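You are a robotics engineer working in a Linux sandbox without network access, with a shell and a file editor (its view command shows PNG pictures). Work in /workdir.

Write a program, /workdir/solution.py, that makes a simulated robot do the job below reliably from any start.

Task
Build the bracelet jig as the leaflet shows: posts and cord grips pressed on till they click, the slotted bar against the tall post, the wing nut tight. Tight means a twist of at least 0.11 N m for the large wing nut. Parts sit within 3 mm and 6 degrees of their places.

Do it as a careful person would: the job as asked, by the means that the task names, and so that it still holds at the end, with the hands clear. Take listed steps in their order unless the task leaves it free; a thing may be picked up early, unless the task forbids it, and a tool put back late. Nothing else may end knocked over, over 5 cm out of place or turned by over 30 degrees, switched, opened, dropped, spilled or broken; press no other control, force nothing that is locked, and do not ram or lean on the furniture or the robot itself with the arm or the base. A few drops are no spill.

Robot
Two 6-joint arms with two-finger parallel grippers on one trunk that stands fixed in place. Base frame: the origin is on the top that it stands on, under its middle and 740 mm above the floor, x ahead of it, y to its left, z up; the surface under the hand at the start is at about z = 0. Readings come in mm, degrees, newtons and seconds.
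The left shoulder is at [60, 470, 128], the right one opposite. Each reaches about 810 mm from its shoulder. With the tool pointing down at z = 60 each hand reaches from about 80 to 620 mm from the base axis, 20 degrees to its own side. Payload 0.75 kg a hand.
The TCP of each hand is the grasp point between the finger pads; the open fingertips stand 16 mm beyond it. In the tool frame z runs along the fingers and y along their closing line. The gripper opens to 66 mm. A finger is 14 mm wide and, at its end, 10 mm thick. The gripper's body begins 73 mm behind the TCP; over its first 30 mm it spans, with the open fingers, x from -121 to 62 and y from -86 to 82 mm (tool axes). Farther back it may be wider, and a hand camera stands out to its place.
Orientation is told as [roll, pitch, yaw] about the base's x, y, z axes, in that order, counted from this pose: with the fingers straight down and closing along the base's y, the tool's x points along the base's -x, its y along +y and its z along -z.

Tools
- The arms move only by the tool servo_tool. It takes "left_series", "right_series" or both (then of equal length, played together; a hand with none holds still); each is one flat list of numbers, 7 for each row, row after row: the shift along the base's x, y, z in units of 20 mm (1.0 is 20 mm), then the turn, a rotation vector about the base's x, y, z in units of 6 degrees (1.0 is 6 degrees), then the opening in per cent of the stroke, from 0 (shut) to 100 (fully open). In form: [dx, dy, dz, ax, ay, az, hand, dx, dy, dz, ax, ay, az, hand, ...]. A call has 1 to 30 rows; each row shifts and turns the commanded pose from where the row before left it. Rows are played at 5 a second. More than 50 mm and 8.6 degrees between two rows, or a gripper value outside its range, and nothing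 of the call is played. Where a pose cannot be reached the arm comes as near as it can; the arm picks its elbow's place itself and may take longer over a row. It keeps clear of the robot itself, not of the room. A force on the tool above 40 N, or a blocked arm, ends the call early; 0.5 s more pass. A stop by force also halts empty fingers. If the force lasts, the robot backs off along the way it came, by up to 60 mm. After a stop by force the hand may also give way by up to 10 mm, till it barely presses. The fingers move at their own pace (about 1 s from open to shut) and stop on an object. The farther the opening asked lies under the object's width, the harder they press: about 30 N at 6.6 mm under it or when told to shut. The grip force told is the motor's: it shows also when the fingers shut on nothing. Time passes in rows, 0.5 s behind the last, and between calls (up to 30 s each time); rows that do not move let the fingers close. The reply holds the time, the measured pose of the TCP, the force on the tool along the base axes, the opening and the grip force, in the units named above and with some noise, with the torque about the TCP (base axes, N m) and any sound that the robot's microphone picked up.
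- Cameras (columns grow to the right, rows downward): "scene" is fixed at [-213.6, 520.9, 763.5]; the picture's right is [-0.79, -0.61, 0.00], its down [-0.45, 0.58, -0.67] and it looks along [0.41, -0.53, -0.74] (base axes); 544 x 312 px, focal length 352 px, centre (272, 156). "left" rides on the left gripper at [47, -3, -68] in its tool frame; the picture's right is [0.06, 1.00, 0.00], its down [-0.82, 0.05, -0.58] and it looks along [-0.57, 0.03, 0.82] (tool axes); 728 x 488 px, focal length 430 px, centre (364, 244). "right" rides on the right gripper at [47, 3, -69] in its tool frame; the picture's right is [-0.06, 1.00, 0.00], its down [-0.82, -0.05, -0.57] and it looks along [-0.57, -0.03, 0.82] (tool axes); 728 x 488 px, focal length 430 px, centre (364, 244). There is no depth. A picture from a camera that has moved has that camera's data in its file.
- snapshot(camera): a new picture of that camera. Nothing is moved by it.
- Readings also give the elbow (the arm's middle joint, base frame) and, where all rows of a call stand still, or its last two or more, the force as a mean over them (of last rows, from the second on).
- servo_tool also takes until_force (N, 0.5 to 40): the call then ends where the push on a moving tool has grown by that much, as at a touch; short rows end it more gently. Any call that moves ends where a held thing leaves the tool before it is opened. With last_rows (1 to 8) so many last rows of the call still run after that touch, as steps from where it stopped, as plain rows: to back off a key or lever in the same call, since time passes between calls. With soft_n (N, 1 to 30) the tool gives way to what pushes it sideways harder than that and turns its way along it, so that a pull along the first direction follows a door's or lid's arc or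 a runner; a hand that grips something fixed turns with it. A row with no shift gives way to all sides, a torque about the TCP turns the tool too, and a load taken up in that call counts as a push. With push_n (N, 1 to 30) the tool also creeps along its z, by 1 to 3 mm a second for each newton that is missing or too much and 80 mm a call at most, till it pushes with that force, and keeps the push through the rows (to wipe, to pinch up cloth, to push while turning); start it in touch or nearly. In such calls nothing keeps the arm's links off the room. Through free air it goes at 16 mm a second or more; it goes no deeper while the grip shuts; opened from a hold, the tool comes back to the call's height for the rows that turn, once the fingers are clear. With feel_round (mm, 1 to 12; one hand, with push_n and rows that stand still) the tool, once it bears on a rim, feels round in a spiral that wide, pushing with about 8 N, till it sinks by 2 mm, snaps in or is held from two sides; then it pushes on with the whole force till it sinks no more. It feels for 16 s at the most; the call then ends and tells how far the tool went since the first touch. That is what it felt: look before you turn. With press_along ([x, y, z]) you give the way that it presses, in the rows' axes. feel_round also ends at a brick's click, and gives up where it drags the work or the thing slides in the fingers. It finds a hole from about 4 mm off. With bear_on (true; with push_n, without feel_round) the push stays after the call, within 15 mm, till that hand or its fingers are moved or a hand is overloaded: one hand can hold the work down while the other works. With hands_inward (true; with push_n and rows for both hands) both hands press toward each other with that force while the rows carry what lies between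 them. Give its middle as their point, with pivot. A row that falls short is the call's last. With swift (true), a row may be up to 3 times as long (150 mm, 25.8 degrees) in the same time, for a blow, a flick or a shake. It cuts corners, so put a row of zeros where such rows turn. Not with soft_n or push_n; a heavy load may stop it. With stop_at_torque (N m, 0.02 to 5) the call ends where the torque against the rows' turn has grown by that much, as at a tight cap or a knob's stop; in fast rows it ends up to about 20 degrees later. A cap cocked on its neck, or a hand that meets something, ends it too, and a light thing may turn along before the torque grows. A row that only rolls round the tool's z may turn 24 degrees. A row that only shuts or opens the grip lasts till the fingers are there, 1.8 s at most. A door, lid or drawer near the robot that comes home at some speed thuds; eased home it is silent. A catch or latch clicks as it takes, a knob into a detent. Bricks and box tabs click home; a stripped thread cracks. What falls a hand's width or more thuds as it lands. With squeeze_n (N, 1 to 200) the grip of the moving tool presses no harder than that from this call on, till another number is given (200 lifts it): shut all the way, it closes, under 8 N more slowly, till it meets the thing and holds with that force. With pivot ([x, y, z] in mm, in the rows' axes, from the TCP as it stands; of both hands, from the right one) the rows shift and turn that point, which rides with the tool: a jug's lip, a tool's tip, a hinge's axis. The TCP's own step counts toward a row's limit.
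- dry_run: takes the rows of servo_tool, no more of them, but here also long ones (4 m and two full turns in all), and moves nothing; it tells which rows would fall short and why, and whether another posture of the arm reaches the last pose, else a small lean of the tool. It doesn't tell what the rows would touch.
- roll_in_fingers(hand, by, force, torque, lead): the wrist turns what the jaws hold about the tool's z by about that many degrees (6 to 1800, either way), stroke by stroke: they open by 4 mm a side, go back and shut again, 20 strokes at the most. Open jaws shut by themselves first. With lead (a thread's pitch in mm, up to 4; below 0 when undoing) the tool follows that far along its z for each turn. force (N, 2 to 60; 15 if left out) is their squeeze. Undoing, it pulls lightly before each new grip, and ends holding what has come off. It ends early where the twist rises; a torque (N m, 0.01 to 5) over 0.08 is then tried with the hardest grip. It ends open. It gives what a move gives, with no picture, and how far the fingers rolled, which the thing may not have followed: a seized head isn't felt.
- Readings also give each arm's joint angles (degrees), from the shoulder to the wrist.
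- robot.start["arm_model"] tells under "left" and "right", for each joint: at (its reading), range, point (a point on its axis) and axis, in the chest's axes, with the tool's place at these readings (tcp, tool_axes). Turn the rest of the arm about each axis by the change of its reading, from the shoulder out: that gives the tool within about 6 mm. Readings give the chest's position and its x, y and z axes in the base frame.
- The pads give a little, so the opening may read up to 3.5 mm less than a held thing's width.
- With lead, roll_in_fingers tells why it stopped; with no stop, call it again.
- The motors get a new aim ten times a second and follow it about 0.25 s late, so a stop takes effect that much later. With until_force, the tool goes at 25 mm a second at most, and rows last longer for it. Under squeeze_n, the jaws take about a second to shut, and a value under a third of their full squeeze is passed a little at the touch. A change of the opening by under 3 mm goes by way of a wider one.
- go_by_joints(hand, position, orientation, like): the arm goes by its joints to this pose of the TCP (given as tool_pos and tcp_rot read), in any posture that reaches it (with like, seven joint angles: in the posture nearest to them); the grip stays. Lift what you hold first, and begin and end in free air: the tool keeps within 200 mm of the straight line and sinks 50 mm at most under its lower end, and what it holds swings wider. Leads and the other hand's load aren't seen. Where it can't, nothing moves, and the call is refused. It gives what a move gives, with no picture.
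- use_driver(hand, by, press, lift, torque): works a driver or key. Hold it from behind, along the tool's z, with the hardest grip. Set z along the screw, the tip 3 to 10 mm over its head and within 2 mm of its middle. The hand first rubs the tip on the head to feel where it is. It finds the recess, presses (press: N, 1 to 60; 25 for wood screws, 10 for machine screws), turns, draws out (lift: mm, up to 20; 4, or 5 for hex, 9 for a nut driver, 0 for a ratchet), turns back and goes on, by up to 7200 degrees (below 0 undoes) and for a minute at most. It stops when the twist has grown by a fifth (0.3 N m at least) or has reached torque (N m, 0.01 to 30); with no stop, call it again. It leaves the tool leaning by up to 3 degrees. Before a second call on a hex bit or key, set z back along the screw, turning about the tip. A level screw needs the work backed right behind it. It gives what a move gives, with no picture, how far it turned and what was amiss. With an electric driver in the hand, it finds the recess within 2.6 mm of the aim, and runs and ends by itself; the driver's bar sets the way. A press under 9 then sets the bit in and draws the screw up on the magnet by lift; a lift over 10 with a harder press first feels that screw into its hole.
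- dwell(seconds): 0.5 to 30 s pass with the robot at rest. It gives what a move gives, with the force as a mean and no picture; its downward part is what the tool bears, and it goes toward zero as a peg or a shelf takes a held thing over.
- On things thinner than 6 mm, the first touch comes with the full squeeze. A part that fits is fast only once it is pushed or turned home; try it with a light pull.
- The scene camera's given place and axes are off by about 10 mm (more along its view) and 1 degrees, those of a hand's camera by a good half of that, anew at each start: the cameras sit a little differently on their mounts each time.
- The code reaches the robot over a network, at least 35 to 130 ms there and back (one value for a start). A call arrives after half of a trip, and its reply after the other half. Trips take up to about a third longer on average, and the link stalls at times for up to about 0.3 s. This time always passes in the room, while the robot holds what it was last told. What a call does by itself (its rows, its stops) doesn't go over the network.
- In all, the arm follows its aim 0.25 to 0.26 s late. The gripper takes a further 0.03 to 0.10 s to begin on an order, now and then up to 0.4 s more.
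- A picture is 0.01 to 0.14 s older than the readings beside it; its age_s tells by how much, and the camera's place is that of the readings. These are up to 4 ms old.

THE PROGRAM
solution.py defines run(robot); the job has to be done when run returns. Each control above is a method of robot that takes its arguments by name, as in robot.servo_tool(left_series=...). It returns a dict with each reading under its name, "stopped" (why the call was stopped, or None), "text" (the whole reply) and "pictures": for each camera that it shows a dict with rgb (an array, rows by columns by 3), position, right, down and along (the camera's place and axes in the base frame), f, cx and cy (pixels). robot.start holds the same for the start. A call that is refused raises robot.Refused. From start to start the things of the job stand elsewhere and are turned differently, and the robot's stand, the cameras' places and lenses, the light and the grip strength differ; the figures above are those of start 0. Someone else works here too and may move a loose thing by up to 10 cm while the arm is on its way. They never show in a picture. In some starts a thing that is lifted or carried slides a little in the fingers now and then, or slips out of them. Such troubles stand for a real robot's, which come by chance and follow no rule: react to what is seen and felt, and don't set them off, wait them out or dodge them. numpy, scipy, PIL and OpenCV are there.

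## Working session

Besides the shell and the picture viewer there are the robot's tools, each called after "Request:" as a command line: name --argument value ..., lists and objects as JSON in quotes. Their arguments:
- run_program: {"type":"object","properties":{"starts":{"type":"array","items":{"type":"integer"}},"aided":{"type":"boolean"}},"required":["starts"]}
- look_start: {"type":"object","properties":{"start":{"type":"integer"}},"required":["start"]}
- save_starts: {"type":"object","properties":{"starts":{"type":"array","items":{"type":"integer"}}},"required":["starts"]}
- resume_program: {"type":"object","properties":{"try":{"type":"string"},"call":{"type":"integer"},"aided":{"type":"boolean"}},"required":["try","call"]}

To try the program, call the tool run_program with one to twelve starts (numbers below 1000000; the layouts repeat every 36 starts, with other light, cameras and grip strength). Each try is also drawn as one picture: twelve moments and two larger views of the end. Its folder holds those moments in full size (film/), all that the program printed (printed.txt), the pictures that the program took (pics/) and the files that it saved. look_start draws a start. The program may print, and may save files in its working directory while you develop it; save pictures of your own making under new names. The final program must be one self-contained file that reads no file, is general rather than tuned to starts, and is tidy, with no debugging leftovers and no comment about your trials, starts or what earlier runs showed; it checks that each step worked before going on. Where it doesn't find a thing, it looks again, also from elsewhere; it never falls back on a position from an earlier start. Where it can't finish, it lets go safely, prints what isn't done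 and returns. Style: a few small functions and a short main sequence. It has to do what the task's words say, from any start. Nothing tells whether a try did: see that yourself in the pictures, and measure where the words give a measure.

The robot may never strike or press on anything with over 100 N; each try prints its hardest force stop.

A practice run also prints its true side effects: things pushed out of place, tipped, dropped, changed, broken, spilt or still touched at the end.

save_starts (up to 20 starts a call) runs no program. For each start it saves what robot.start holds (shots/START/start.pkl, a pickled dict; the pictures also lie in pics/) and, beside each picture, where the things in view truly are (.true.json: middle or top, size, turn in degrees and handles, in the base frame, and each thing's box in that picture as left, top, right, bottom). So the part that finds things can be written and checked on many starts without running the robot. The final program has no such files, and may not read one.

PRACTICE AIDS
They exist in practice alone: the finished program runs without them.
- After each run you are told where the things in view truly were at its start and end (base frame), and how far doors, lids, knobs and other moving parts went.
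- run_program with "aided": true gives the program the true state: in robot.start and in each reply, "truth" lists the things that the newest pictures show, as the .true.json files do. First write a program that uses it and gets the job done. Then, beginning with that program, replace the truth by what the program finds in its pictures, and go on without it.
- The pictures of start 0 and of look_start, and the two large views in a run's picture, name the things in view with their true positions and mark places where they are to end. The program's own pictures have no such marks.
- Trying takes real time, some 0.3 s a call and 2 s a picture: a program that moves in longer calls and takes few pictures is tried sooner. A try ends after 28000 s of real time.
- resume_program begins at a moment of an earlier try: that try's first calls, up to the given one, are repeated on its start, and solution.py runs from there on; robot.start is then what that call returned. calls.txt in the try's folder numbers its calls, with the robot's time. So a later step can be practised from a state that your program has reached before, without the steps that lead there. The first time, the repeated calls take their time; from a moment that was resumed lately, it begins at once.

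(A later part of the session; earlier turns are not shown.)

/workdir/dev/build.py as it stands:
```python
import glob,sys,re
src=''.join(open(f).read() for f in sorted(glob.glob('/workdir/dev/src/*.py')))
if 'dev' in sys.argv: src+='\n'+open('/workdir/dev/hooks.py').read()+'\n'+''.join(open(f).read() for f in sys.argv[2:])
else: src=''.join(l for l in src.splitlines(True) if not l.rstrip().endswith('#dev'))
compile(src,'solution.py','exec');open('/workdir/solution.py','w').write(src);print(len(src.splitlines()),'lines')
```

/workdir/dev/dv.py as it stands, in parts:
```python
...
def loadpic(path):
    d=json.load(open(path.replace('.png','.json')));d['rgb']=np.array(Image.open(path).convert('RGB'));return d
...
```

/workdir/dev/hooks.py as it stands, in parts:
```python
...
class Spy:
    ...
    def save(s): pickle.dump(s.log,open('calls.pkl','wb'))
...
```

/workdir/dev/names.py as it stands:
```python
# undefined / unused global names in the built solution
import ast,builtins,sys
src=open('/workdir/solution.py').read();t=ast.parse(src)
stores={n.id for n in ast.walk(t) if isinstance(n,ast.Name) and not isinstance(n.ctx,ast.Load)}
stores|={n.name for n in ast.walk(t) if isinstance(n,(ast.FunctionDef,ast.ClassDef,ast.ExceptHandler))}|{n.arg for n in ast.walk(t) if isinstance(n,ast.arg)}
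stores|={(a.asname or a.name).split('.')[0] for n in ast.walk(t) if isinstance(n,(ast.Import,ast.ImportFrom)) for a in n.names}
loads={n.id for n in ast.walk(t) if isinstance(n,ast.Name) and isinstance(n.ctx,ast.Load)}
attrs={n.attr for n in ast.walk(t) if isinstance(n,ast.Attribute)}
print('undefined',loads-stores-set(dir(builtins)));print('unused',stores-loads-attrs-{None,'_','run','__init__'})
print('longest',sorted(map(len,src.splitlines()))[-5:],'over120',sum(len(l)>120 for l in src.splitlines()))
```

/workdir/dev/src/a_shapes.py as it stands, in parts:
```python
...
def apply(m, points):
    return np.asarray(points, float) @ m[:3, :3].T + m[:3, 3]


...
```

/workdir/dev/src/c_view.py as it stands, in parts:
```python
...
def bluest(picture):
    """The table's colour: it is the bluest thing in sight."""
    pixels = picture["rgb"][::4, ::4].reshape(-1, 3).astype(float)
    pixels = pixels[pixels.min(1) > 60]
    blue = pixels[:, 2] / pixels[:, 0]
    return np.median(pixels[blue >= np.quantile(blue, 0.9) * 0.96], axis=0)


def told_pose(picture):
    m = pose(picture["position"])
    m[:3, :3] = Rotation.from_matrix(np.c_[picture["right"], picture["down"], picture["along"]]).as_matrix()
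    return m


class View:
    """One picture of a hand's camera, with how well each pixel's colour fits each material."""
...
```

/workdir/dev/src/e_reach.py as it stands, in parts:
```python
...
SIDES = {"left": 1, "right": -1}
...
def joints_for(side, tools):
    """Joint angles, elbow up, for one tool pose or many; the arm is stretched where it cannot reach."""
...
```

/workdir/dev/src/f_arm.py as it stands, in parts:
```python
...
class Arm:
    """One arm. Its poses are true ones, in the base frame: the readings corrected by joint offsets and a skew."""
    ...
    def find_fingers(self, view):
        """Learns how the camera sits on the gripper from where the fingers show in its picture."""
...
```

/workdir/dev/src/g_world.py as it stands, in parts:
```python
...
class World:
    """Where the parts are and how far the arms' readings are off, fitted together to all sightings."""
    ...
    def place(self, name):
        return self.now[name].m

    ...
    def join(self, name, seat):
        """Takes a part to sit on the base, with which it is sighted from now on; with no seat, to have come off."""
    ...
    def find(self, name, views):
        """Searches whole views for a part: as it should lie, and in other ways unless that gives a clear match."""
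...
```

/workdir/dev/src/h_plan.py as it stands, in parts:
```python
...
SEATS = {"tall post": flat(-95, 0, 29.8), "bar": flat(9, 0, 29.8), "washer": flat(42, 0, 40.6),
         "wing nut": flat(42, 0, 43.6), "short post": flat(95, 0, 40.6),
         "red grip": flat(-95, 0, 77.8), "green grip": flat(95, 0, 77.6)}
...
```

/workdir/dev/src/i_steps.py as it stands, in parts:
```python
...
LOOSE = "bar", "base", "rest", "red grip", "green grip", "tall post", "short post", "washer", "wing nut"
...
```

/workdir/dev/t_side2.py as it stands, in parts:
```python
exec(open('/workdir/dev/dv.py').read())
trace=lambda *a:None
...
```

Request:
resume_program --try "070_start232" --call 87 --aided true

```text
start 232: the program ran to its end; ended at 443 s after 60 calls; force stops 0; side effects: none; picture: runs/072_start232/film.png
truly, at the start (base frame, mm): ruled jig base middle [47.0, -192.0, 27.0], turned 102.0 degrees; slotted jig bar middle [283.0, 153.0, 12.0], turned 68.0 degrees; tall jig post middle [90.0, 1.0, 29.0], turned -117.0 degrees; short jig post middle [128.0, 199.0, 23.0], turned 54.0 degrees; cord grip middle [108.0, 264.0, 12.0], turned -36.0 degrees; cord grip middle [171.0, -302.0, 12.0], turned 80.0 degrees; sealed paste pot middle [550.0, 550.0, 42.0], turned -90.0 degrees; masking tape roll middle [570.0, 450.0, 12.0], turned -90.0 degrees; hardware rest middle [219.0, -195.0, 8.0], turned -62.0 degrees
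truly, at the end (base frame, mm): ruled jig base middle [180.0, 29.0, 27.0], turned -30.0 degrees; slotted jig bar middle [283.0, 153.0, 12.0], turned 68.0 degrees; tall jig post middle [90.0, 1.0, 29.0], turned -117.0 degrees; short jig post middle [128.0, 199.0, 23.0], turned 54.0 degrees; cord grip middle [108.0, 264.0, 12.0], turned -36.0 degrees; cord grip middle [175.0, -309.0, 12.0], turned 72.0 degrees; sealed paste pot middle [550.0, 550.0, 42.0], turned -90.0 degrees; hardware rest middle [219.0, -195.0, 8.0], turned -62.0 degrees; masking tape roll middle [570.0, 450.0, 12.0], turned -90.0 degrees
enough
```

```bash
cd /workdir/dev; grep -E "TROUBLE|shift|option|found base|grip [0-9]|held|truth" ../runs/072_start232/trace.txt | cut -c1-150 | head -30; echo "/workdir/runs/070_start224/ck047.pkl|tall post" > res.txt
```

```text
[119] found base [ 106.69 -113.47    0.     31.61    0.  ] 0.86
[119] shift base 63 [185.  30.   0.] -30.0 0.0
[119] option base right 25 42 180.0 180.0
[121]    truth ruledjigba:[103,-114,27]y32t0z[0,54]
[124]    truth ruledjigba:[103,-114,27]y32t0z[0,54]
[127] grip 41.3 [ 0.06  0.18  0.67 -0.03  0.11  0.05]
[129] held base [0.88 0.88 0.88] [ 0.1   0.04  0.16  0.02 -0.2  -0.11]
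[129]    truth ruledjigba:[102,-116,50]y32t0z[23,78]
[131] held base [0.88 0.88 0.89] [ 0.01 -0.    0.02  0.01  0.05 -0.  ]
[131]    truth ruledjigba:[179,31,54]y-30t1z[26,81]
[140]    truth ruledjigba:[180,29,27]y-30t0z[0,54]
```

Request:
resume_program --try "070_start224" --call 47 --aided true

```text
start 224: the program ran to its end; ended at 342 s after 71 calls; force stops 0; side effects: none; picture: runs/073_start224/film.png
truly, at the start (base frame, mm): ruled jig base middle [90.0, 50.0, 27.0], turned -90.0 degrees; slotted jig bar middle [233.0, 33.0, 12.0], turned -88.0 degrees; nylon washer middle [215.0, -163.0, 18.0], turned -91.0 degrees; tall jig post middle [131.0, -111.0, 29.0], turned 1.0 degrees; large wing nut middle [309.0, -182.0, 8.0], turned 129.0 degrees; short jig post middle [84.0, 268.0, 23.0], turned -106.0 degrees; cord grip middle [209.0, 176.0, 12.0], turned 0.0 degrees; cord grip middle [24.0, -305.0, 12.0], turned -2.0 degrees; jig leaflet middle [427.0, 112.0, 133.0], turned -97.0 degrees; hardware rest middle [215.0, -190.0, 8.0], turned -91.0 degrees
truly, at the end (base frame, mm): ruled jig base middle [138.0, 0.0, 27.0], turned -45.0 degrees; slotted jig bar middle [260.0, 24.0, 12.0], turned -88.0 degrees; nylon washer middle [215.0, -163.0, 18.0], turned -91.0 degrees; tall jig post middle [131.0, -111.0, 29.0], turned 1.0 degrees; short jig post middle [84.0, 268.0, 23.0], turned -106.0 degrees; cord grip middle [209.0, 176.0, 12.0], turned 0.0 degrees; cord grip middle [24.0, -305.0, 12.0], turned -2.0 degrees; hardware rest middle [215.0, -190.0, 8.0], turned -91.0 degrees; masking tape roll middle [570.0, 450.0, 12.0], turned -90.0 degrees; jig leaflet middle [431.0, 112.0, 133.0], turned -96.0 degrees
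the left arm has no free way
enough
```

```bash
cd /workdir/dev; python3 build.py; python3 names.py; awk 'length>120' ../solution.py; grep -n -E "trace|keep\(|checkpoint|shot\(world|SPY|open\(" ../solution.py | head; rm -rf old/src_0200; cp -r src old/src_0200
```

```text
1706 lines
undefined set()
unused set()
longest [119, 120, 120, 120, 120] over120 0
834:            rng, shift = np.random.default_rng(0), min(np.sqrt(np.trace(doubt[:3, :3])), 20)
```

Request:
run_program --starts '[300,305,310,315,320,325,330]'

```text
start 300: the program ran to its end; ended at 1423 s after 572 calls; force stops 0; side effects: none; picture: runs/074_start300/film.png
truly, at the start (base frame, mm): ruled jig base middle [90.0, 50.0, 27.0], turned -90.0 degrees; slotted jig bar middle [227.0, 126.0, 12.0], turned 76.0 degrees; tall jig post middle [145.0, -72.0, 29.0], turned -18.0 degrees; large wing nut middle [372.0, -111.0, 8.0], turned 106.0 degrees; short jig post middle [34.0, 107.0, 23.0], turned 154.0 degrees; cord grip middle [116.0, 333.0, 12.0], turned -163.0 degrees; cord grip middle [144.0, -240.0, 12.0], turned 122.0 degrees; jig leaflet middle [445.0, 146.0, 133.0], turned -100.0 degrees; hardware rest middle [230.0, -124.0, 8.0], turned -78.0 degrees; masking tape roll middle [570.0, 450.0, 12.0], turned -90.0 degrees; sealed paste pot middle [550.0, 550.0, 42.0], turned -90.0 degrees
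truly, at the end (base frame, mm): ruled jig base middle [99.0, 157.0, 27.0], turned -76.0 degrees; slotted jig bar middle [101.0, 148.0, 41.0], turned -76.0 degrees; nylon washer middle [108.0, 116.0, 42.0], turned 177.0 degrees; tall jig post middle [76.0, 249.0, 59.0], turned -77.0 degrees; large wing nut middle [108.0, 116.0, 52.0], turned -107.0 degrees; short jig post middle [121.0, 64.0, 65.0], turned 104.0 degrees; cord grip middle [76.0, 249.0, 90.0], turned 104.0 degrees; cord grip middle [121.0, 64.0, 90.0], turned -76.0 degrees; sealed paste pot middle [550.0, 550.0, 42.0], turned -90.0 degrees; masking tape roll middle [570.0, 450.0, 12.0], turned -90.0 degrees; jig leaflet middle [445.0, 146.0, 133.0], turned -100.0 degrees; hardware rest middle [230.0, -124.0, 8.0], turned -78.0 degrees
the red grip is not where it was
The jig is built.

start 305: the program ran to its end; ended at 1252 s after 539 calls; force stops 0; side effects: none; picture: runs/074_start305/film.png
truly, at the start (base frame, mm): ruled jig base middle [90.0, -50.0, 27.0], turned -90.0 degrees; slotted jig bar middle [296.0, -28.0, 12.0], turned -108.0 degrees; tall jig post middle [7.0, -163.0, 29.0], turned -74.0 degrees; short jig post middle [72.0, 109.0, 23.0], turned -157.0 degrees; cord grip middle [208.0, 164.0, 12.0], turned -39.0 degrees; cord grip middle [254.0, -224.0, 12.0], turned 86.0 degrees; sealed paste pot middle [550.0, 450.0, 42.0], turned -90.0 degrees; jig leaflet middle [498.0, -151.0, 133.0], turned -92.0 degrees; masking tape roll middle [570.0, 350.0, 12.0], turned -90.0 degrees; hardware rest middle [101.0, -245.0, 8.0], turned -72.0 degrees
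truly, at the end (base frame, mm): ruled jig base middle [160.0, 11.0, 27.0], turned 45.0 degrees; slotted jig bar middle [167.0, 18.0, 41.0], turned 45.0 degrees; nylon washer middle [189.0, 41.0, 42.0], turned -161.0 degrees; tall jig post middle [93.0, -56.0, 59.0], turned -135.0 degrees; large wing nut middle [189.0, 41.0, 52.0], turned -77.0 degrees; short jig post middle [227.0, 79.0, 65.0], turned -134.0 degrees; cord grip middle [93.0, -56.0, 90.0], turned 45.0 degrees; cord grip middle [227.0, 79.0, 90.0], turned -134.0 degrees; sealed paste pot middle [550.0, 450.0, 42.0], turned -90.0 degrees; hardware rest middle [101.0, -245.0, 8.0], turned -72.0 degrees; jig leaflet middle [498.0, -151.0, 133.0], turned -92.0 degrees
The jig is built.

start 310: the program ran to its end; ended at 1142 s after 453 calls; force stops 0; side effects: none; picture: runs/074_start310/film.png
truly, at the start (base frame, mm): ruled jig base middle [125.0, -99.0, 27.0], turned -79.0 degrees; slotted jig bar middle [261.0, 30.0, 12.0], turned -55.0 degrees; nylon washer middle [250.0, -197.0, 18.0], turned -83.0 degrees; tall jig post middle [113.0, -280.0, 29.0], turned -81.0 degrees; large wing nut middle [294.0, -125.0, 8.0], turned 111.0 degrees; short jig post middle [172.0, 168.0, 23.0], turned 38.0 degrees; cord grip middle [62.0, 190.0, 12.0], turned 155.0 degrees; cord grip middle [200.0, -389.0, 12.0], turned 71.0 degrees; jig leaflet middle [482.0, 30.0, 133.0], turned -83.0 degrees; hardware rest middle [253.0, -223.0, 8.0], turned -83.0 degrees
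truly, at the end (base frame, mm): ruled jig base middle [123.0, -106.0, 27.0], turned -79.0 degrees; slotted jig bar middle [125.0, -115.0, 41.0], turned -79.0 degrees; nylon washer middle [131.0, -147.0, 42.0], turned 159.0 degrees; tall jig post middle [105.0, -12.0, 59.0], turned -79.0 degrees; large wing nut middle [131.0, -147.0, 52.0], turned -95.0 degrees; short jig post middle [141.0, -199.0, 65.0], turned -79.0 degrees; cord grip middle [105.0, -12.0, 90.0], turned -79.0 degrees; cord grip middle [141.0, -199.0, 90.0], turned -79.0 degrees; hardware rest middle [253.0, -224.0, 8.0], turned -83.0 degrees; sealed paste pot middle [550.0, 450.0, 42.0], turned -90.0 degrees; masking tape roll middle [570.0, 350.0, 12.0], turned -90.0 degrees
The jig is built.

start 315: the program ran to its end; ended at 1130 s after 489 calls; force stops 0; side effects: none; picture: runs/074_start315/film.png
truly, at the start (base frame, mm): ruled jig base middle [135.0, -73.0, 27.0], turned -90.0 degrees; slotted jig bar middle [236.0, 136.0, 12.0], turned 97.0 degrees; nylon washer middle [274.0, -10.0, 18.0], turned -97.0 degrees; tall jig post middle [44.0, -143.0, 29.0], turned 121.0 degrees; large wing nut middle [290.0, -230.0, 8.0], turned 16.0 degrees; short jig post middle [-16.0, 217.0, 23.0], turned -84.0 degrees; cord grip middle [118.0, 210.0, 12.0], turned 170.0 degrees; cord grip middle [213.0, -379.0, 12.0], turned -122.0 degrees; jig leaflet middle [450.0, 100.0, 133.0], turned -87.0 degrees; hardware rest middle [271.0, -37.0, 8.0], turned -97.0 degrees
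truly, at the end (base frame, mm): ruled jig base middle [131.0, 34.0, 27.0], turned -48.0 degrees; slotted jig bar middle [137.0, 27.0, 41.0], turned -48.0 degrees; nylon washer middle [159.0, 3.0, 42.0], turned 150.0 degrees; tall jig post middle [68.0, 105.0, 59.0], turned 132.0 degrees; large wing nut middle [159.0, 3.0, 52.0], turned -77.0 degrees; cord grip middle [68.0, 105.0, 90.0], turned 132.0 degrees; cord grip middle [195.0, -36.0, 90.0], turned 132.0 degrees; sealed paste pot middle [550.0, 550.0, 42.0], turned -90.0 degrees; masking tape roll middle [570.0, 450.0, 12.0], turned -90.0 degrees; jig leaflet middle [450.0, 100.0, 133.0], turned -87.0 degrees
The jig is built.

start 320: the program ran to its end; ended at 2564 s after 920 calls; force stops 0; side effects: none; picture: runs/074_start320/film.png
truly, at the start (base frame, mm): ruled jig base middle [90.0, 50.0, 27.0], turned -90.0 degrees; slotted jig bar middle [225.0, 45.0, 12.0], turned 15.0 degrees; nylon washer middle [258.0, -117.0, 18.0], turned -68.0 degrees; tall jig post middle [52.0, -178.0, 29.0], turned -151.0 degrees; short jig post middle [38.0, 217.0, 23.0], turned 90.0 degrees; cord grip middle [154.0, 314.0, 12.0], turned 63.0 degrees; cord grip middle [191.0, -357.0, 12.0], turned 16.0 degrees; jig leaflet middle [470.0, 149.0, 133.0], turned -82.0 degrees; hardware rest middle [268.0, -142.0, 8.0], turned -68.0 degrees; masking tape roll middle [570.0, 450.0, 12.0], turned -90.0 degrees
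truly, at the end (base frame, mm): ruled jig base middle [181.0, -70.0, 27.0], turned 15.0 degrees; slotted jig bar middle [189.0, -68.0, 41.0], turned 15.0 degrees; tall jig post middle [89.0, -95.0, 59.0], turned -165.0 degrees; short jig post middle [272.0, -46.0, 65.0], turned 14.0 degrees; cord grip middle [89.0, -95.0, 90.0], turned -165.0 degrees; cord grip middle [272.0, -46.0, 90.0], turned 14.0 degrees; sealed paste pot middle [550.0, 550.0, 42.0], turned -90.0 degrees; hardware rest middle [268.0, -145.0, 8.0], turned -68.0 degrees; jig leaflet middle [470.0, 149.0, 133.0], turned -82.0 degrees
the base is not where it was
the base is not where it was
the base is not where it was
the base is not where it was
the base is not where it was
the base is not where it was
The jig is built.

start 325: the program ran to its end; ended at 1109 s after 461 calls; force stops 0; side effects: none; picture: runs/074_start325/film.png
truly, at the start (base frame, mm): ruled jig base middle [192.0, -50.0, 27.0], turned -173.0 degrees; slotted jig bar middle [194.0, 113.0, 12.0], turned -167.0 degrees; nylon washer middle [166.0, -162.0, 18.0], turned -97.0 degrees; tall jig post middle [-46.0, -93.0, 29.0], turned 121.0 degrees; large wing nut middle [298.0, -170.0, 8.0], turned 53.0 degrees; short jig post middle [123.0, 16.0, 23.0], turned 62.0 degrees; cord grip middle [27.0, 194.0, 12.0], turned 159.0 degrees; cord grip middle [57.0, -330.0, 12.0], turned -98.0 degrees; jig leaflet middle [472.0, 94.0, 133.0], turned -93.0 degrees; hardware rest middle [163.0, -189.0, 8.0], turned -97.0 degrees
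truly, at the end (base frame, mm): ruled jig base middle [190.0, -49.0, 27.0], turned -175.0 degrees; slotted jig bar middle [181.0, -50.0, 41.0], turned -175.0 degrees; nylon washer middle [149.0, -53.0, 42.0], turned 2.0 degrees; tall jig post middle [285.0, -40.0, 59.0], turned 5.0 degrees; large wing nut middle [148.0, -53.0, 52.0], turned 135.0 degrees; short jig post middle [95.0, -57.0, 65.0], turned -175.0 degrees; cord grip middle [285.0, -40.0, 90.0], turned -175.0 degrees; cord grip middle [95.0, -57.0, 90.0], turned -175.0 degrees; sealed paste pot middle [500.0, 500.0, 42.0], turned -90.0 degrees; masking tape roll middle [520.0, 400.0, 12.0], turned -90.0 degrees; hardware rest middle [163.0, -189.0, 8.0], turned -97.0 degrees
The jig is built.

start 330: the program ran to its end; ended at 1205 s after 518 calls; force stops 0; side effects: none; picture: runs/074_start330/film.png
truly, at the start (base frame, mm): ruled jig base middle [90.0, -50.0, 27.0], turned -90.0 degrees; slotted jig bar middle [222.0, 145.0, 12.0], turned -100.0 degrees; nylon washer middle [253.0, -179.0, 18.0], turned -100.0 degrees; tall jig post middle [9.0, -224.0, 29.0], turned -16.0 degrees; short jig post middle [23.0, 123.0, 23.0], turned -154.0 degrees; cord grip middle [54.0, 250.0, 12.0], turned -87.0 degrees; cord grip middle [157.0, -189.0, 12.0], turned 64.0 degrees; jig leaflet middle [445.0, -81.0, 133.0], turned -91.0 degrees; hardware rest middle [248.0, -206.0, 8.0], turned -100.0 degrees; masking tape roll middle [570.0, 350.0, 12.0], turned -90.0 degrees
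truly, at the end (base frame, mm): ruled jig base middle [151.0, -8.0, 27.0], turned -34.0 degrees; slotted jig bar middle [159.0, -14.0, 41.0], turned -34.0 degrees; nylon washer middle [186.0, -31.0, 42.0], turned 104.0 degrees; tall jig post middle [72.0, 45.0, 59.0], turned 146.0 degrees; large wing nut middle [186.0, -32.0, 52.0], turned 14.0 degrees; short jig post middle [230.0, -62.0, 65.0], turned 146.0 degrees; cord grip middle [72.0, 45.0, 90.0], turned 146.0 degrees; cord grip middle [230.0, -62.0, 90.0], turned -34.0 degrees; sealed paste pot middle [550.0, 450.0, 42.0], turned -90.0 degrees; hardware rest middle [248.0, -206.0, 8.0], turned -100.0 degrees; masking tape roll middle [570.0, 350.0, 12.0], turned -90.0 degrees
The jig is built.
```

View /workdir/runs/074_start320/film.png

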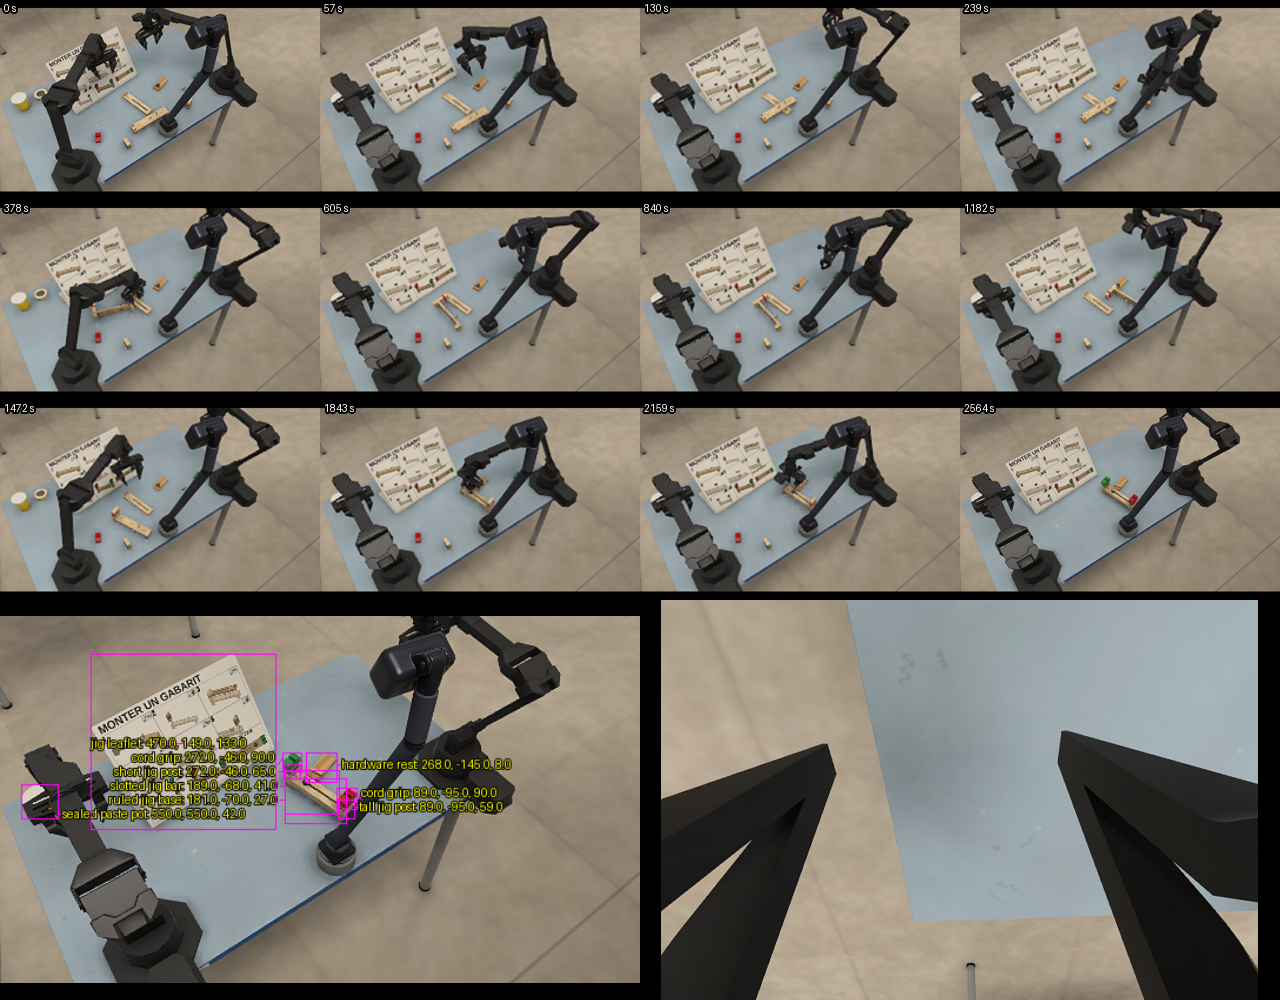

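```bash
cd /workdir/runs/074_start320; ls; ls film; python3 - <<'E'
L=[l.split() for l in open('calls.txt')]
print(' '.join(f"{l[0]}" for l in L if 'snapshot' in l[-1]))
E
ls pics | grep png | tr '\n' ' ' | sed 's/_left.png/L/g;s/_right.png/R/g'
```

```text
calls.txt
film
film.png
pics
printed.txt
solution.py
00_0s.png
01_57s.png
02_130s.png
03_239s.png
04_378s.png
05_605s.png
06_840s.png
07_1182s.png
08_1472s.png
09_1843s.png
10_2159s.png
11_2564s.png
5 7 9 12 14 19 21 23 26 28 31 40 42 44 47 49 54 56 58 61 63 65 68 75 78 86 91 94 101 103 107 113 120 122 124 128 130 144 146 148 151 153 158 160 162 165 167 172 174 178 181 189 197 199 201 204 206 211 213 215 218 220 225 227 229 232 234 238 240 242 245 247 251 258 260 262 265 267 272 274 276 279 281 286 288 295 297 306 309 311 317 319 328 333 337 347 349 369 371 373 376 378 383 385 387 390 392 397 399 401 404 406 410 412 414 417 419 423 425 427 430 432 437 439 441 444 446 449 451 457 459 466 470 473 480 482 484 487 489 494 496 498 501 503 508 510 517 520 528 533 536 541 543 553 555 561 562 564 566 570 573 579 583 585 587 596 598 607 617 629 640 651 668 680 690 703 714 730 731 735 743 757 770 782 793 819 821 829 832 836 844 849 856 859 861 869 872 878 885 889 891 896 898 902 906 913
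000L 000R 000_scene.png 006L 009L 012L 016L 019L 027R 029R 032R 036R 039R 043R 055L 057L 060L 064L 066L 073R 075R 077R 081R 084R 087R 090R 098R 101R 110R 116L 119L 127L 129L 134L 140L 148L 150L 152L 157L 159L 174L 177L 179L 182L 184L 190R 192R 195R 198R 200R 206L 208L 212L 216L 224L 233L 235L 237L 241L 243L 248R 250R 253R 256R 258R 264L 266L 268L 271L 274L 278R 280R 282R 286R 288R 293L 300L 302L 304L 308L 310L 315R 317R 319R 323R 325R 331L 333L 340L 342L 351L 355L 357L 363L 365L 374L 380R 384R 394R 396R 417L 419L 421L 424L 426L 432R 434R 436R 439R 441R 447L 449L 451L 454L 456L 460R 462R 465R 468R 470R 474L 476L 478L 482L 484L 489R 491R 493R 496R 498R 502R 504R 510R 512R 519R 523L 526L 534L 536L 538L 541L 543L 548R 550R 552R 555R 557R 563L 565L 572L 575L 583L 588R 591R 597R 599R 609R 611R 617R 618R 620R 622R 626R 629R 635R 640R 642R 644R 653R 655R 664R 674R 687R 698R 709R 727R 739R 749R 763R 774R 790R 791R 795R 804R 818R 831R 843R 855R 881L 883L 891L 894L 898L 907L 912L 919L 922L 924L 932L 935L 941L 948L 952R 954R 959R 961R 966R 970R 977R 
```

```bash
cd /workdir/dev; cat > pm.py <<'E'
import sys,glob
from PIL import Image,ImageDraw
d=sorted(glob.glob('/workdir/runs/'+sys.argv[1]+'*'))[-1];sc=float(sys.argv[2]);ims=[]
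for n in sys.argv[3:]:
    f=[x for x in glob.glob(f'{d}/pics/{int(n):03d}_*.png')][0];im=Image.open(f).convert('RGB');im=im.resize((int(728*sc),int(488*sc)),Image.LANCZOS);ImageDraw.Draw(im).text((3,3),f.split('/')[-1],fill=(255,0,255));ims.append(im)
w,h=ims[0].size;c=min(1600//w,len(ims));o=Image.new('RGB',(c*w,h*((len(ims)+c-1)//c)))
for k,im in enumerate(ims): o.paste(im,(k%c*w,k//c*h))
o.save('m.png')
E
python3 pm.py 074_start320 0.5 43 140 148 150 152 157 159 206 208 212 216 224 293 331 333 340 342 351 355 357
```

```text
(no output)
```

View /workdir/dev/m.png

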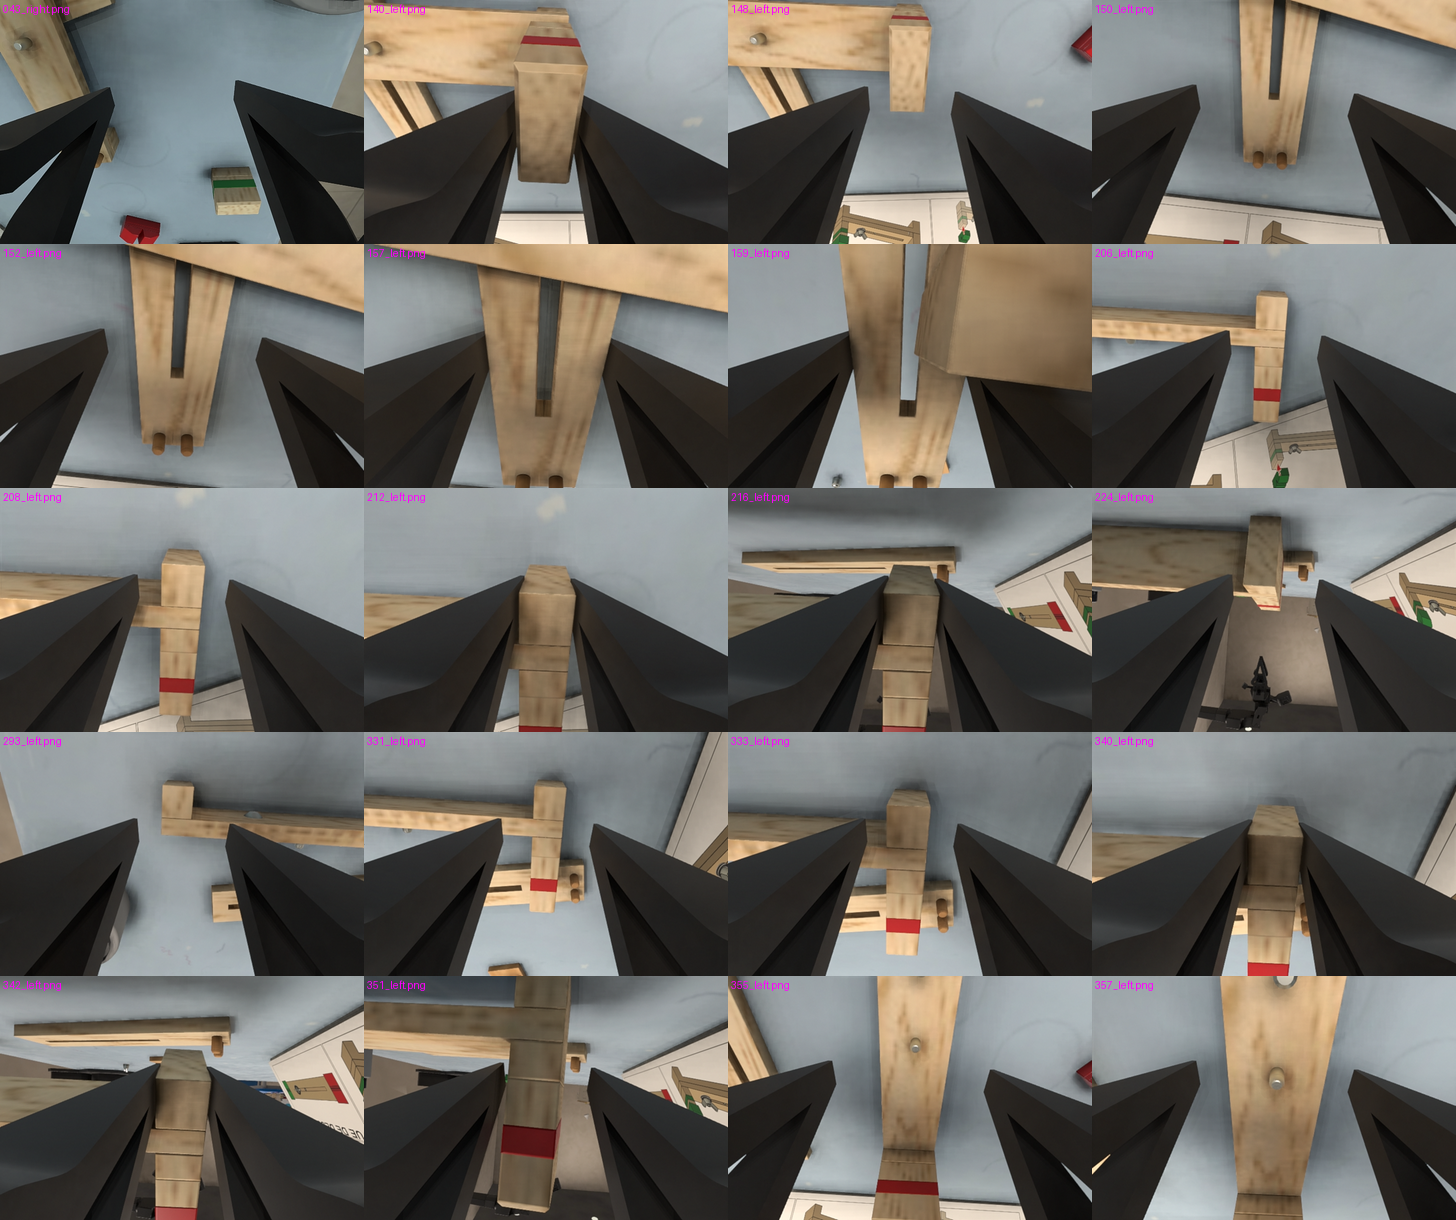

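```bash
cd /workdir/dev; python3 pm.py 074_start320 0.44 363 365 374 380 384 394 396 447 449 451 502 504 510 512 519 523 526 563 565 572 575 583 588 591 597
```

```text
(no output)
```

View /workdir/dev/m.png

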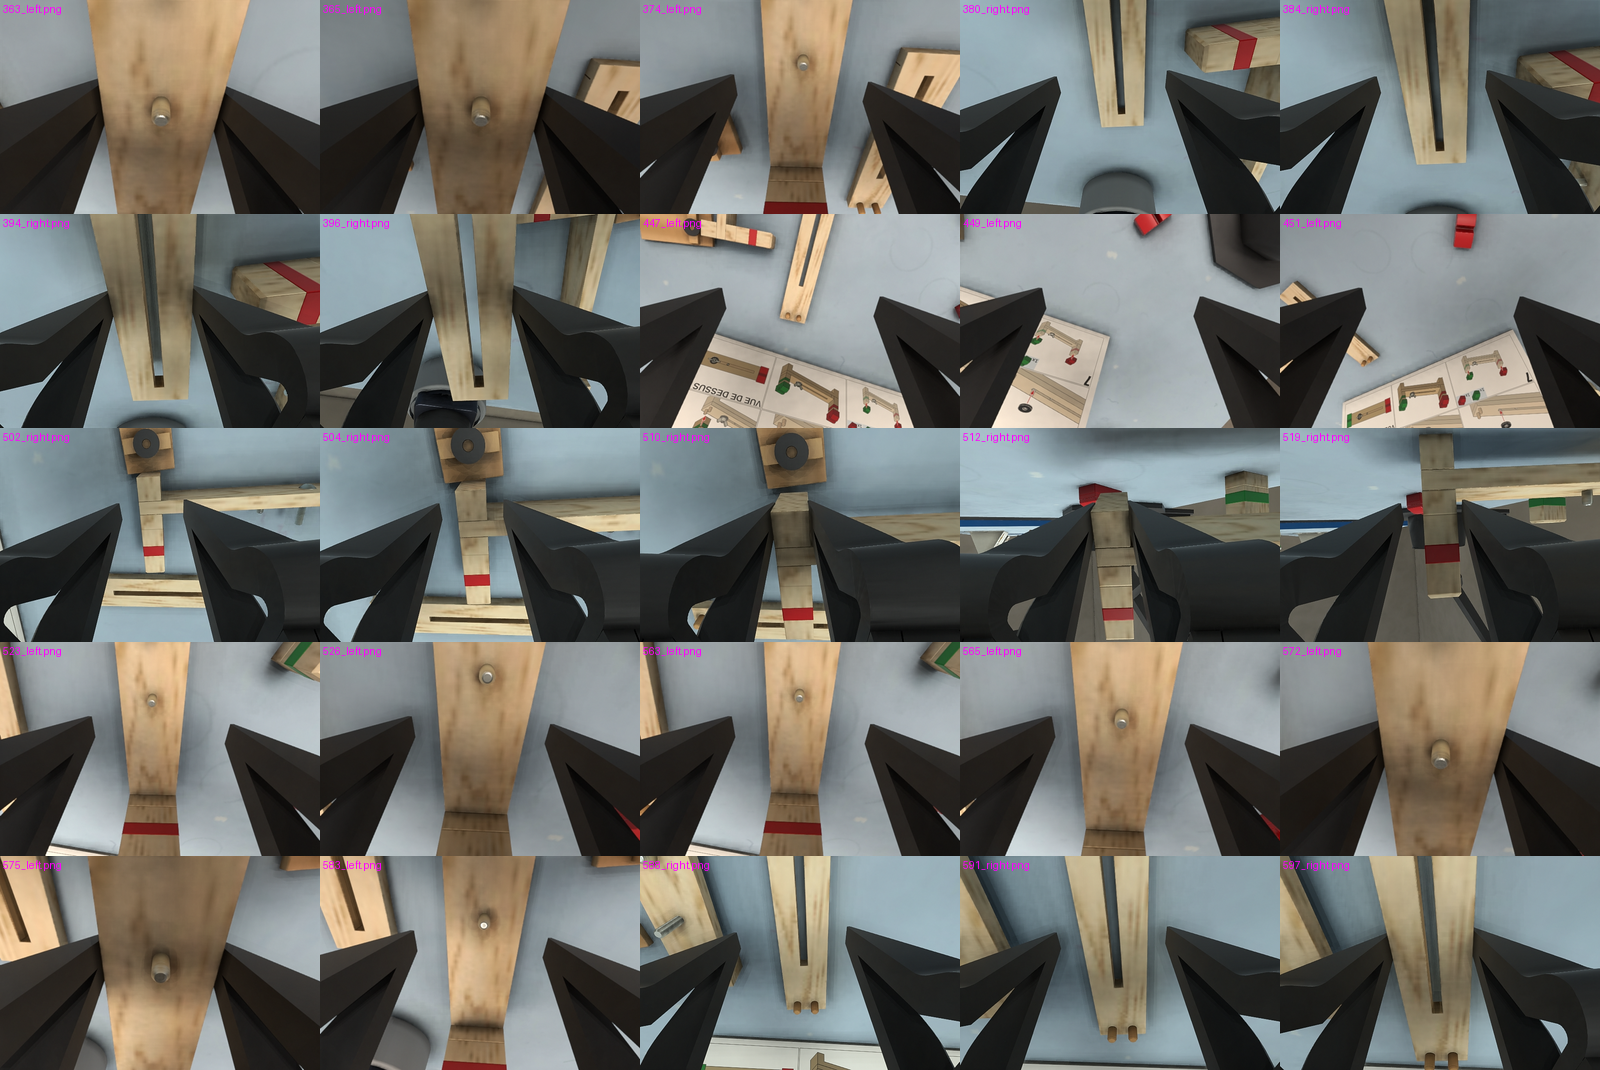

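```bash
cd /workdir/dev; sed -n '317,352p' ../runs/074_start320/calls.txt | awk '{printf "%s:%s:%s ", $1,$2,substr($4,1,4)}'; python3 pm.py 074_start320 1 365 374 380 396; python3 - <<'E'
import json
for n in '365_left','374_left','380_right','384_right','394_right','396_right':
    d=json.load(open(f'/workdir/runs/074_start320/pics/{n}.json'));print(n,{k:d[k] for k in ('position','along','down')})
E
```

```text
317:960.0:snap 318:964.8:serv 319:964.9:snap 320:967.1:serv 321:968.7:serv 322:970.3:serv 323:972.7:serv 324:975.1:serv 325:977.1:serv 326:978.9:serv 327:980.8:serv 328:981.2:snap 329:989.2:serv 330:991.6:serv 331:998.2:serv 332:1004.0:serv 333:1004.1:snap 334:1006.5:serv 335:1008.1:serv 336:1009.7:serv 337:1009.8:snap 338:1012.5:serv 339:1014.1:serv 340:1015.7:serv 341:1017.3:serv 342:1018.9:serv 343:1020.4:serv 344:1022.0:serv 345:1023.8:serv 346:1025.6:serv 347:1025.7:snap 348:1029.4:serv 349:1029.5:snap 350:1032.6:serv 351:1034.2:serv 352:1036.8:serv 365_left {'position': [113.6, -77.4, 117.8], 'along': [0.6026, 0.1535, -0.7831], 'down': [0.755, 0.2082, 0.6218]}
374_left {'position': [114.0, -81.8, 136.0], 'along': [0.6066, 0.1668, -0.7773], 'down': [0.7511, 0.2005, 0.6291]}
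380_right {'position': [251.1, 40.2, 147.1], 'along': [-0.6191, -0.0061, -0.7853], 'down': [-0.7829, -0.0742, 0.6179]}
384_right {'position': [259.5, 39.3, 109.3], 'along': [-0.6132, 0.0056, -0.7899], 'down': [-0.7884, -0.0657, 0.6115]}
394_right {'position': [258.9, 36.3, 110.8], 'along': [-0.6156, -0.0123, -0.7879], 'down': [-0.7858, -0.0653, 0.615]}
396_right {'position': [225.6, -6.7, 170.1], 'along': [-0.6129, 0.01, -0.7901], 'down': [-0.7882, -0.0789, 0.6104]}
```

View /workdir/dev/m.png

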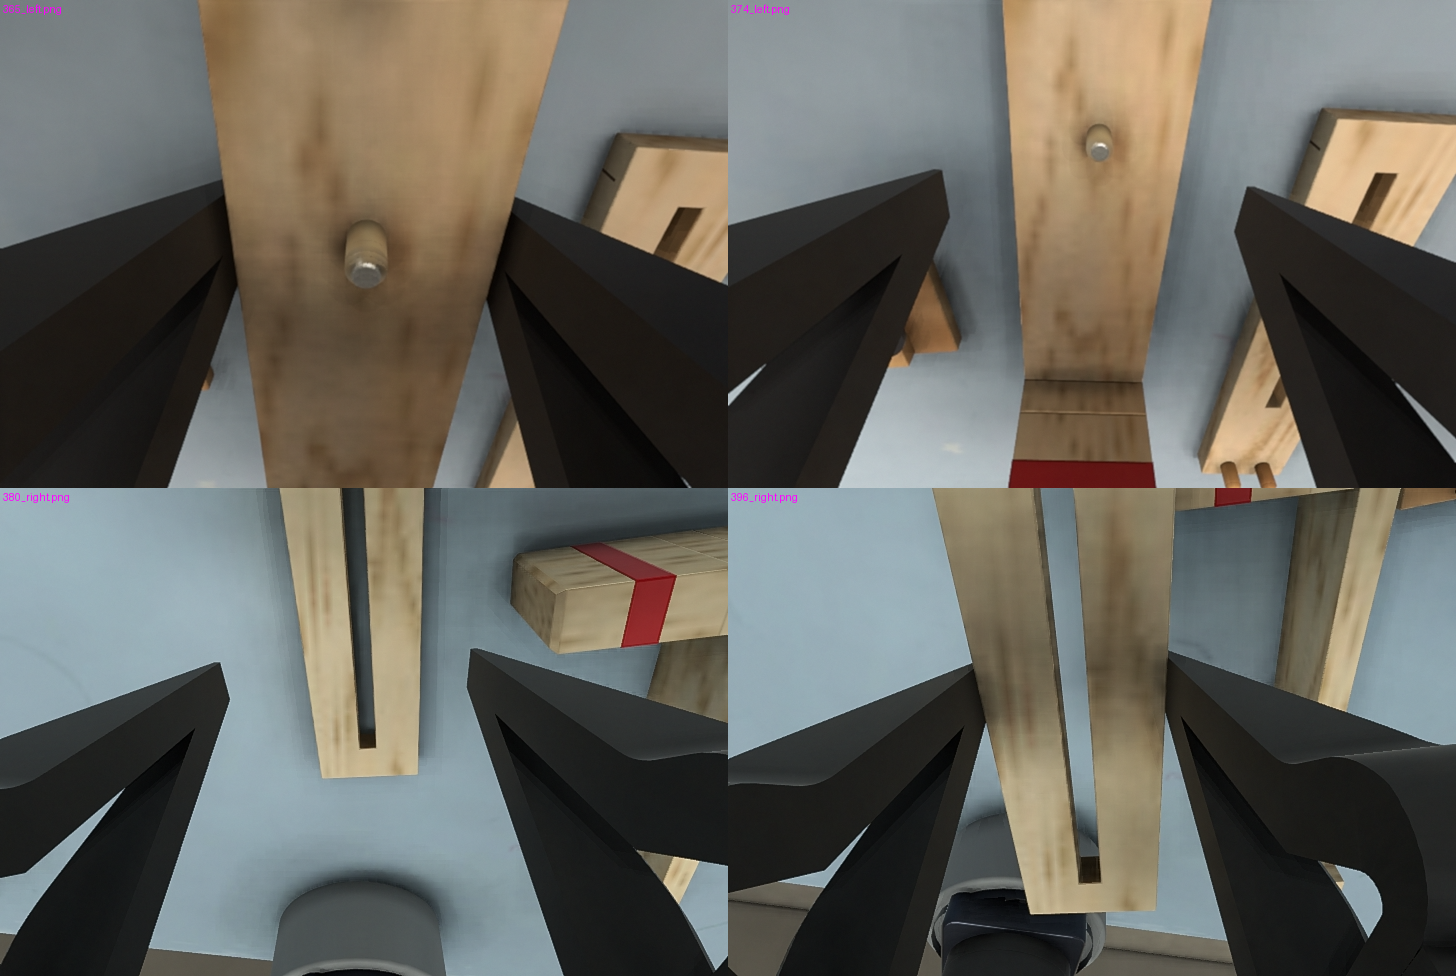

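```bash
cd /workdir/dev; cat > t_320.py <<'E'
exec(open('/workdir/dev/dv.py').read())
d='/workdir/runs/074_start320'
sys.argv=sys.argv
class R: pass
import re as _re
st=pickle.load(open('/workdir/shots/320/start.pkl','rb'));r=R();r.start=st
arms=[Arm(r,s) for s in SIDES];w=World(arms);NOM={a.side:a.hand_eye.copy() for a in arms}
def views(ns):
    out=[]
    for n in ns:
        f=glob.glob(f'{d}/pics/{n:03d}_*.png')[0];p=loadpic(f);a=arms['right' in f.split('/')[-1]]
        out.append((a,joints_for(a.side,told_pose(p)@NOM[a.side]),p))
    return out
first=views([6,9,12,16,19,27,29,32,36,39])
for a in arms: a.table_colour=np.median([bluest(p) for b,_,p in first if b is a],axis=0)
V=[View(*x) for x in first];tr=trace;trace=lambda *a:None
for a in arms: any(a.find_fingers(v) for v in V if v.arm is a)
for n in LOOSE[:7]: w.find(n,V)
w.now.pop('tall post');w.join('tall post',SEATS['tall post']);w.handled|={'base','bar'}
def trace(*a):
    if 'rating' in a[0]: tr(*a)
for ns in ([174,177,179,182,184,190,192,195,198,200],[300,302,304,308,310,315,317,319,323,325],[417,419,421,424,426,432,434,436,439,441]):
    V=[View(*x) for x in views(ns)];w.now.pop('base',None);trace,t2=(lambda *a:None),trace;w.find('bar',V);trace=t2;w.find('base',V)
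    print('post at',apply(w.place('base'),(-95,0,60)) if 'base' in w.now else None)
E
ls ../shots | head -3
```

```text
0
1
10
```

Request:
save_starts --starts '[320]'

```text
shots/320: start.pkl, pics/000_scene.true.json, pics/000_right.true.json, pics/000_left.true.json
```

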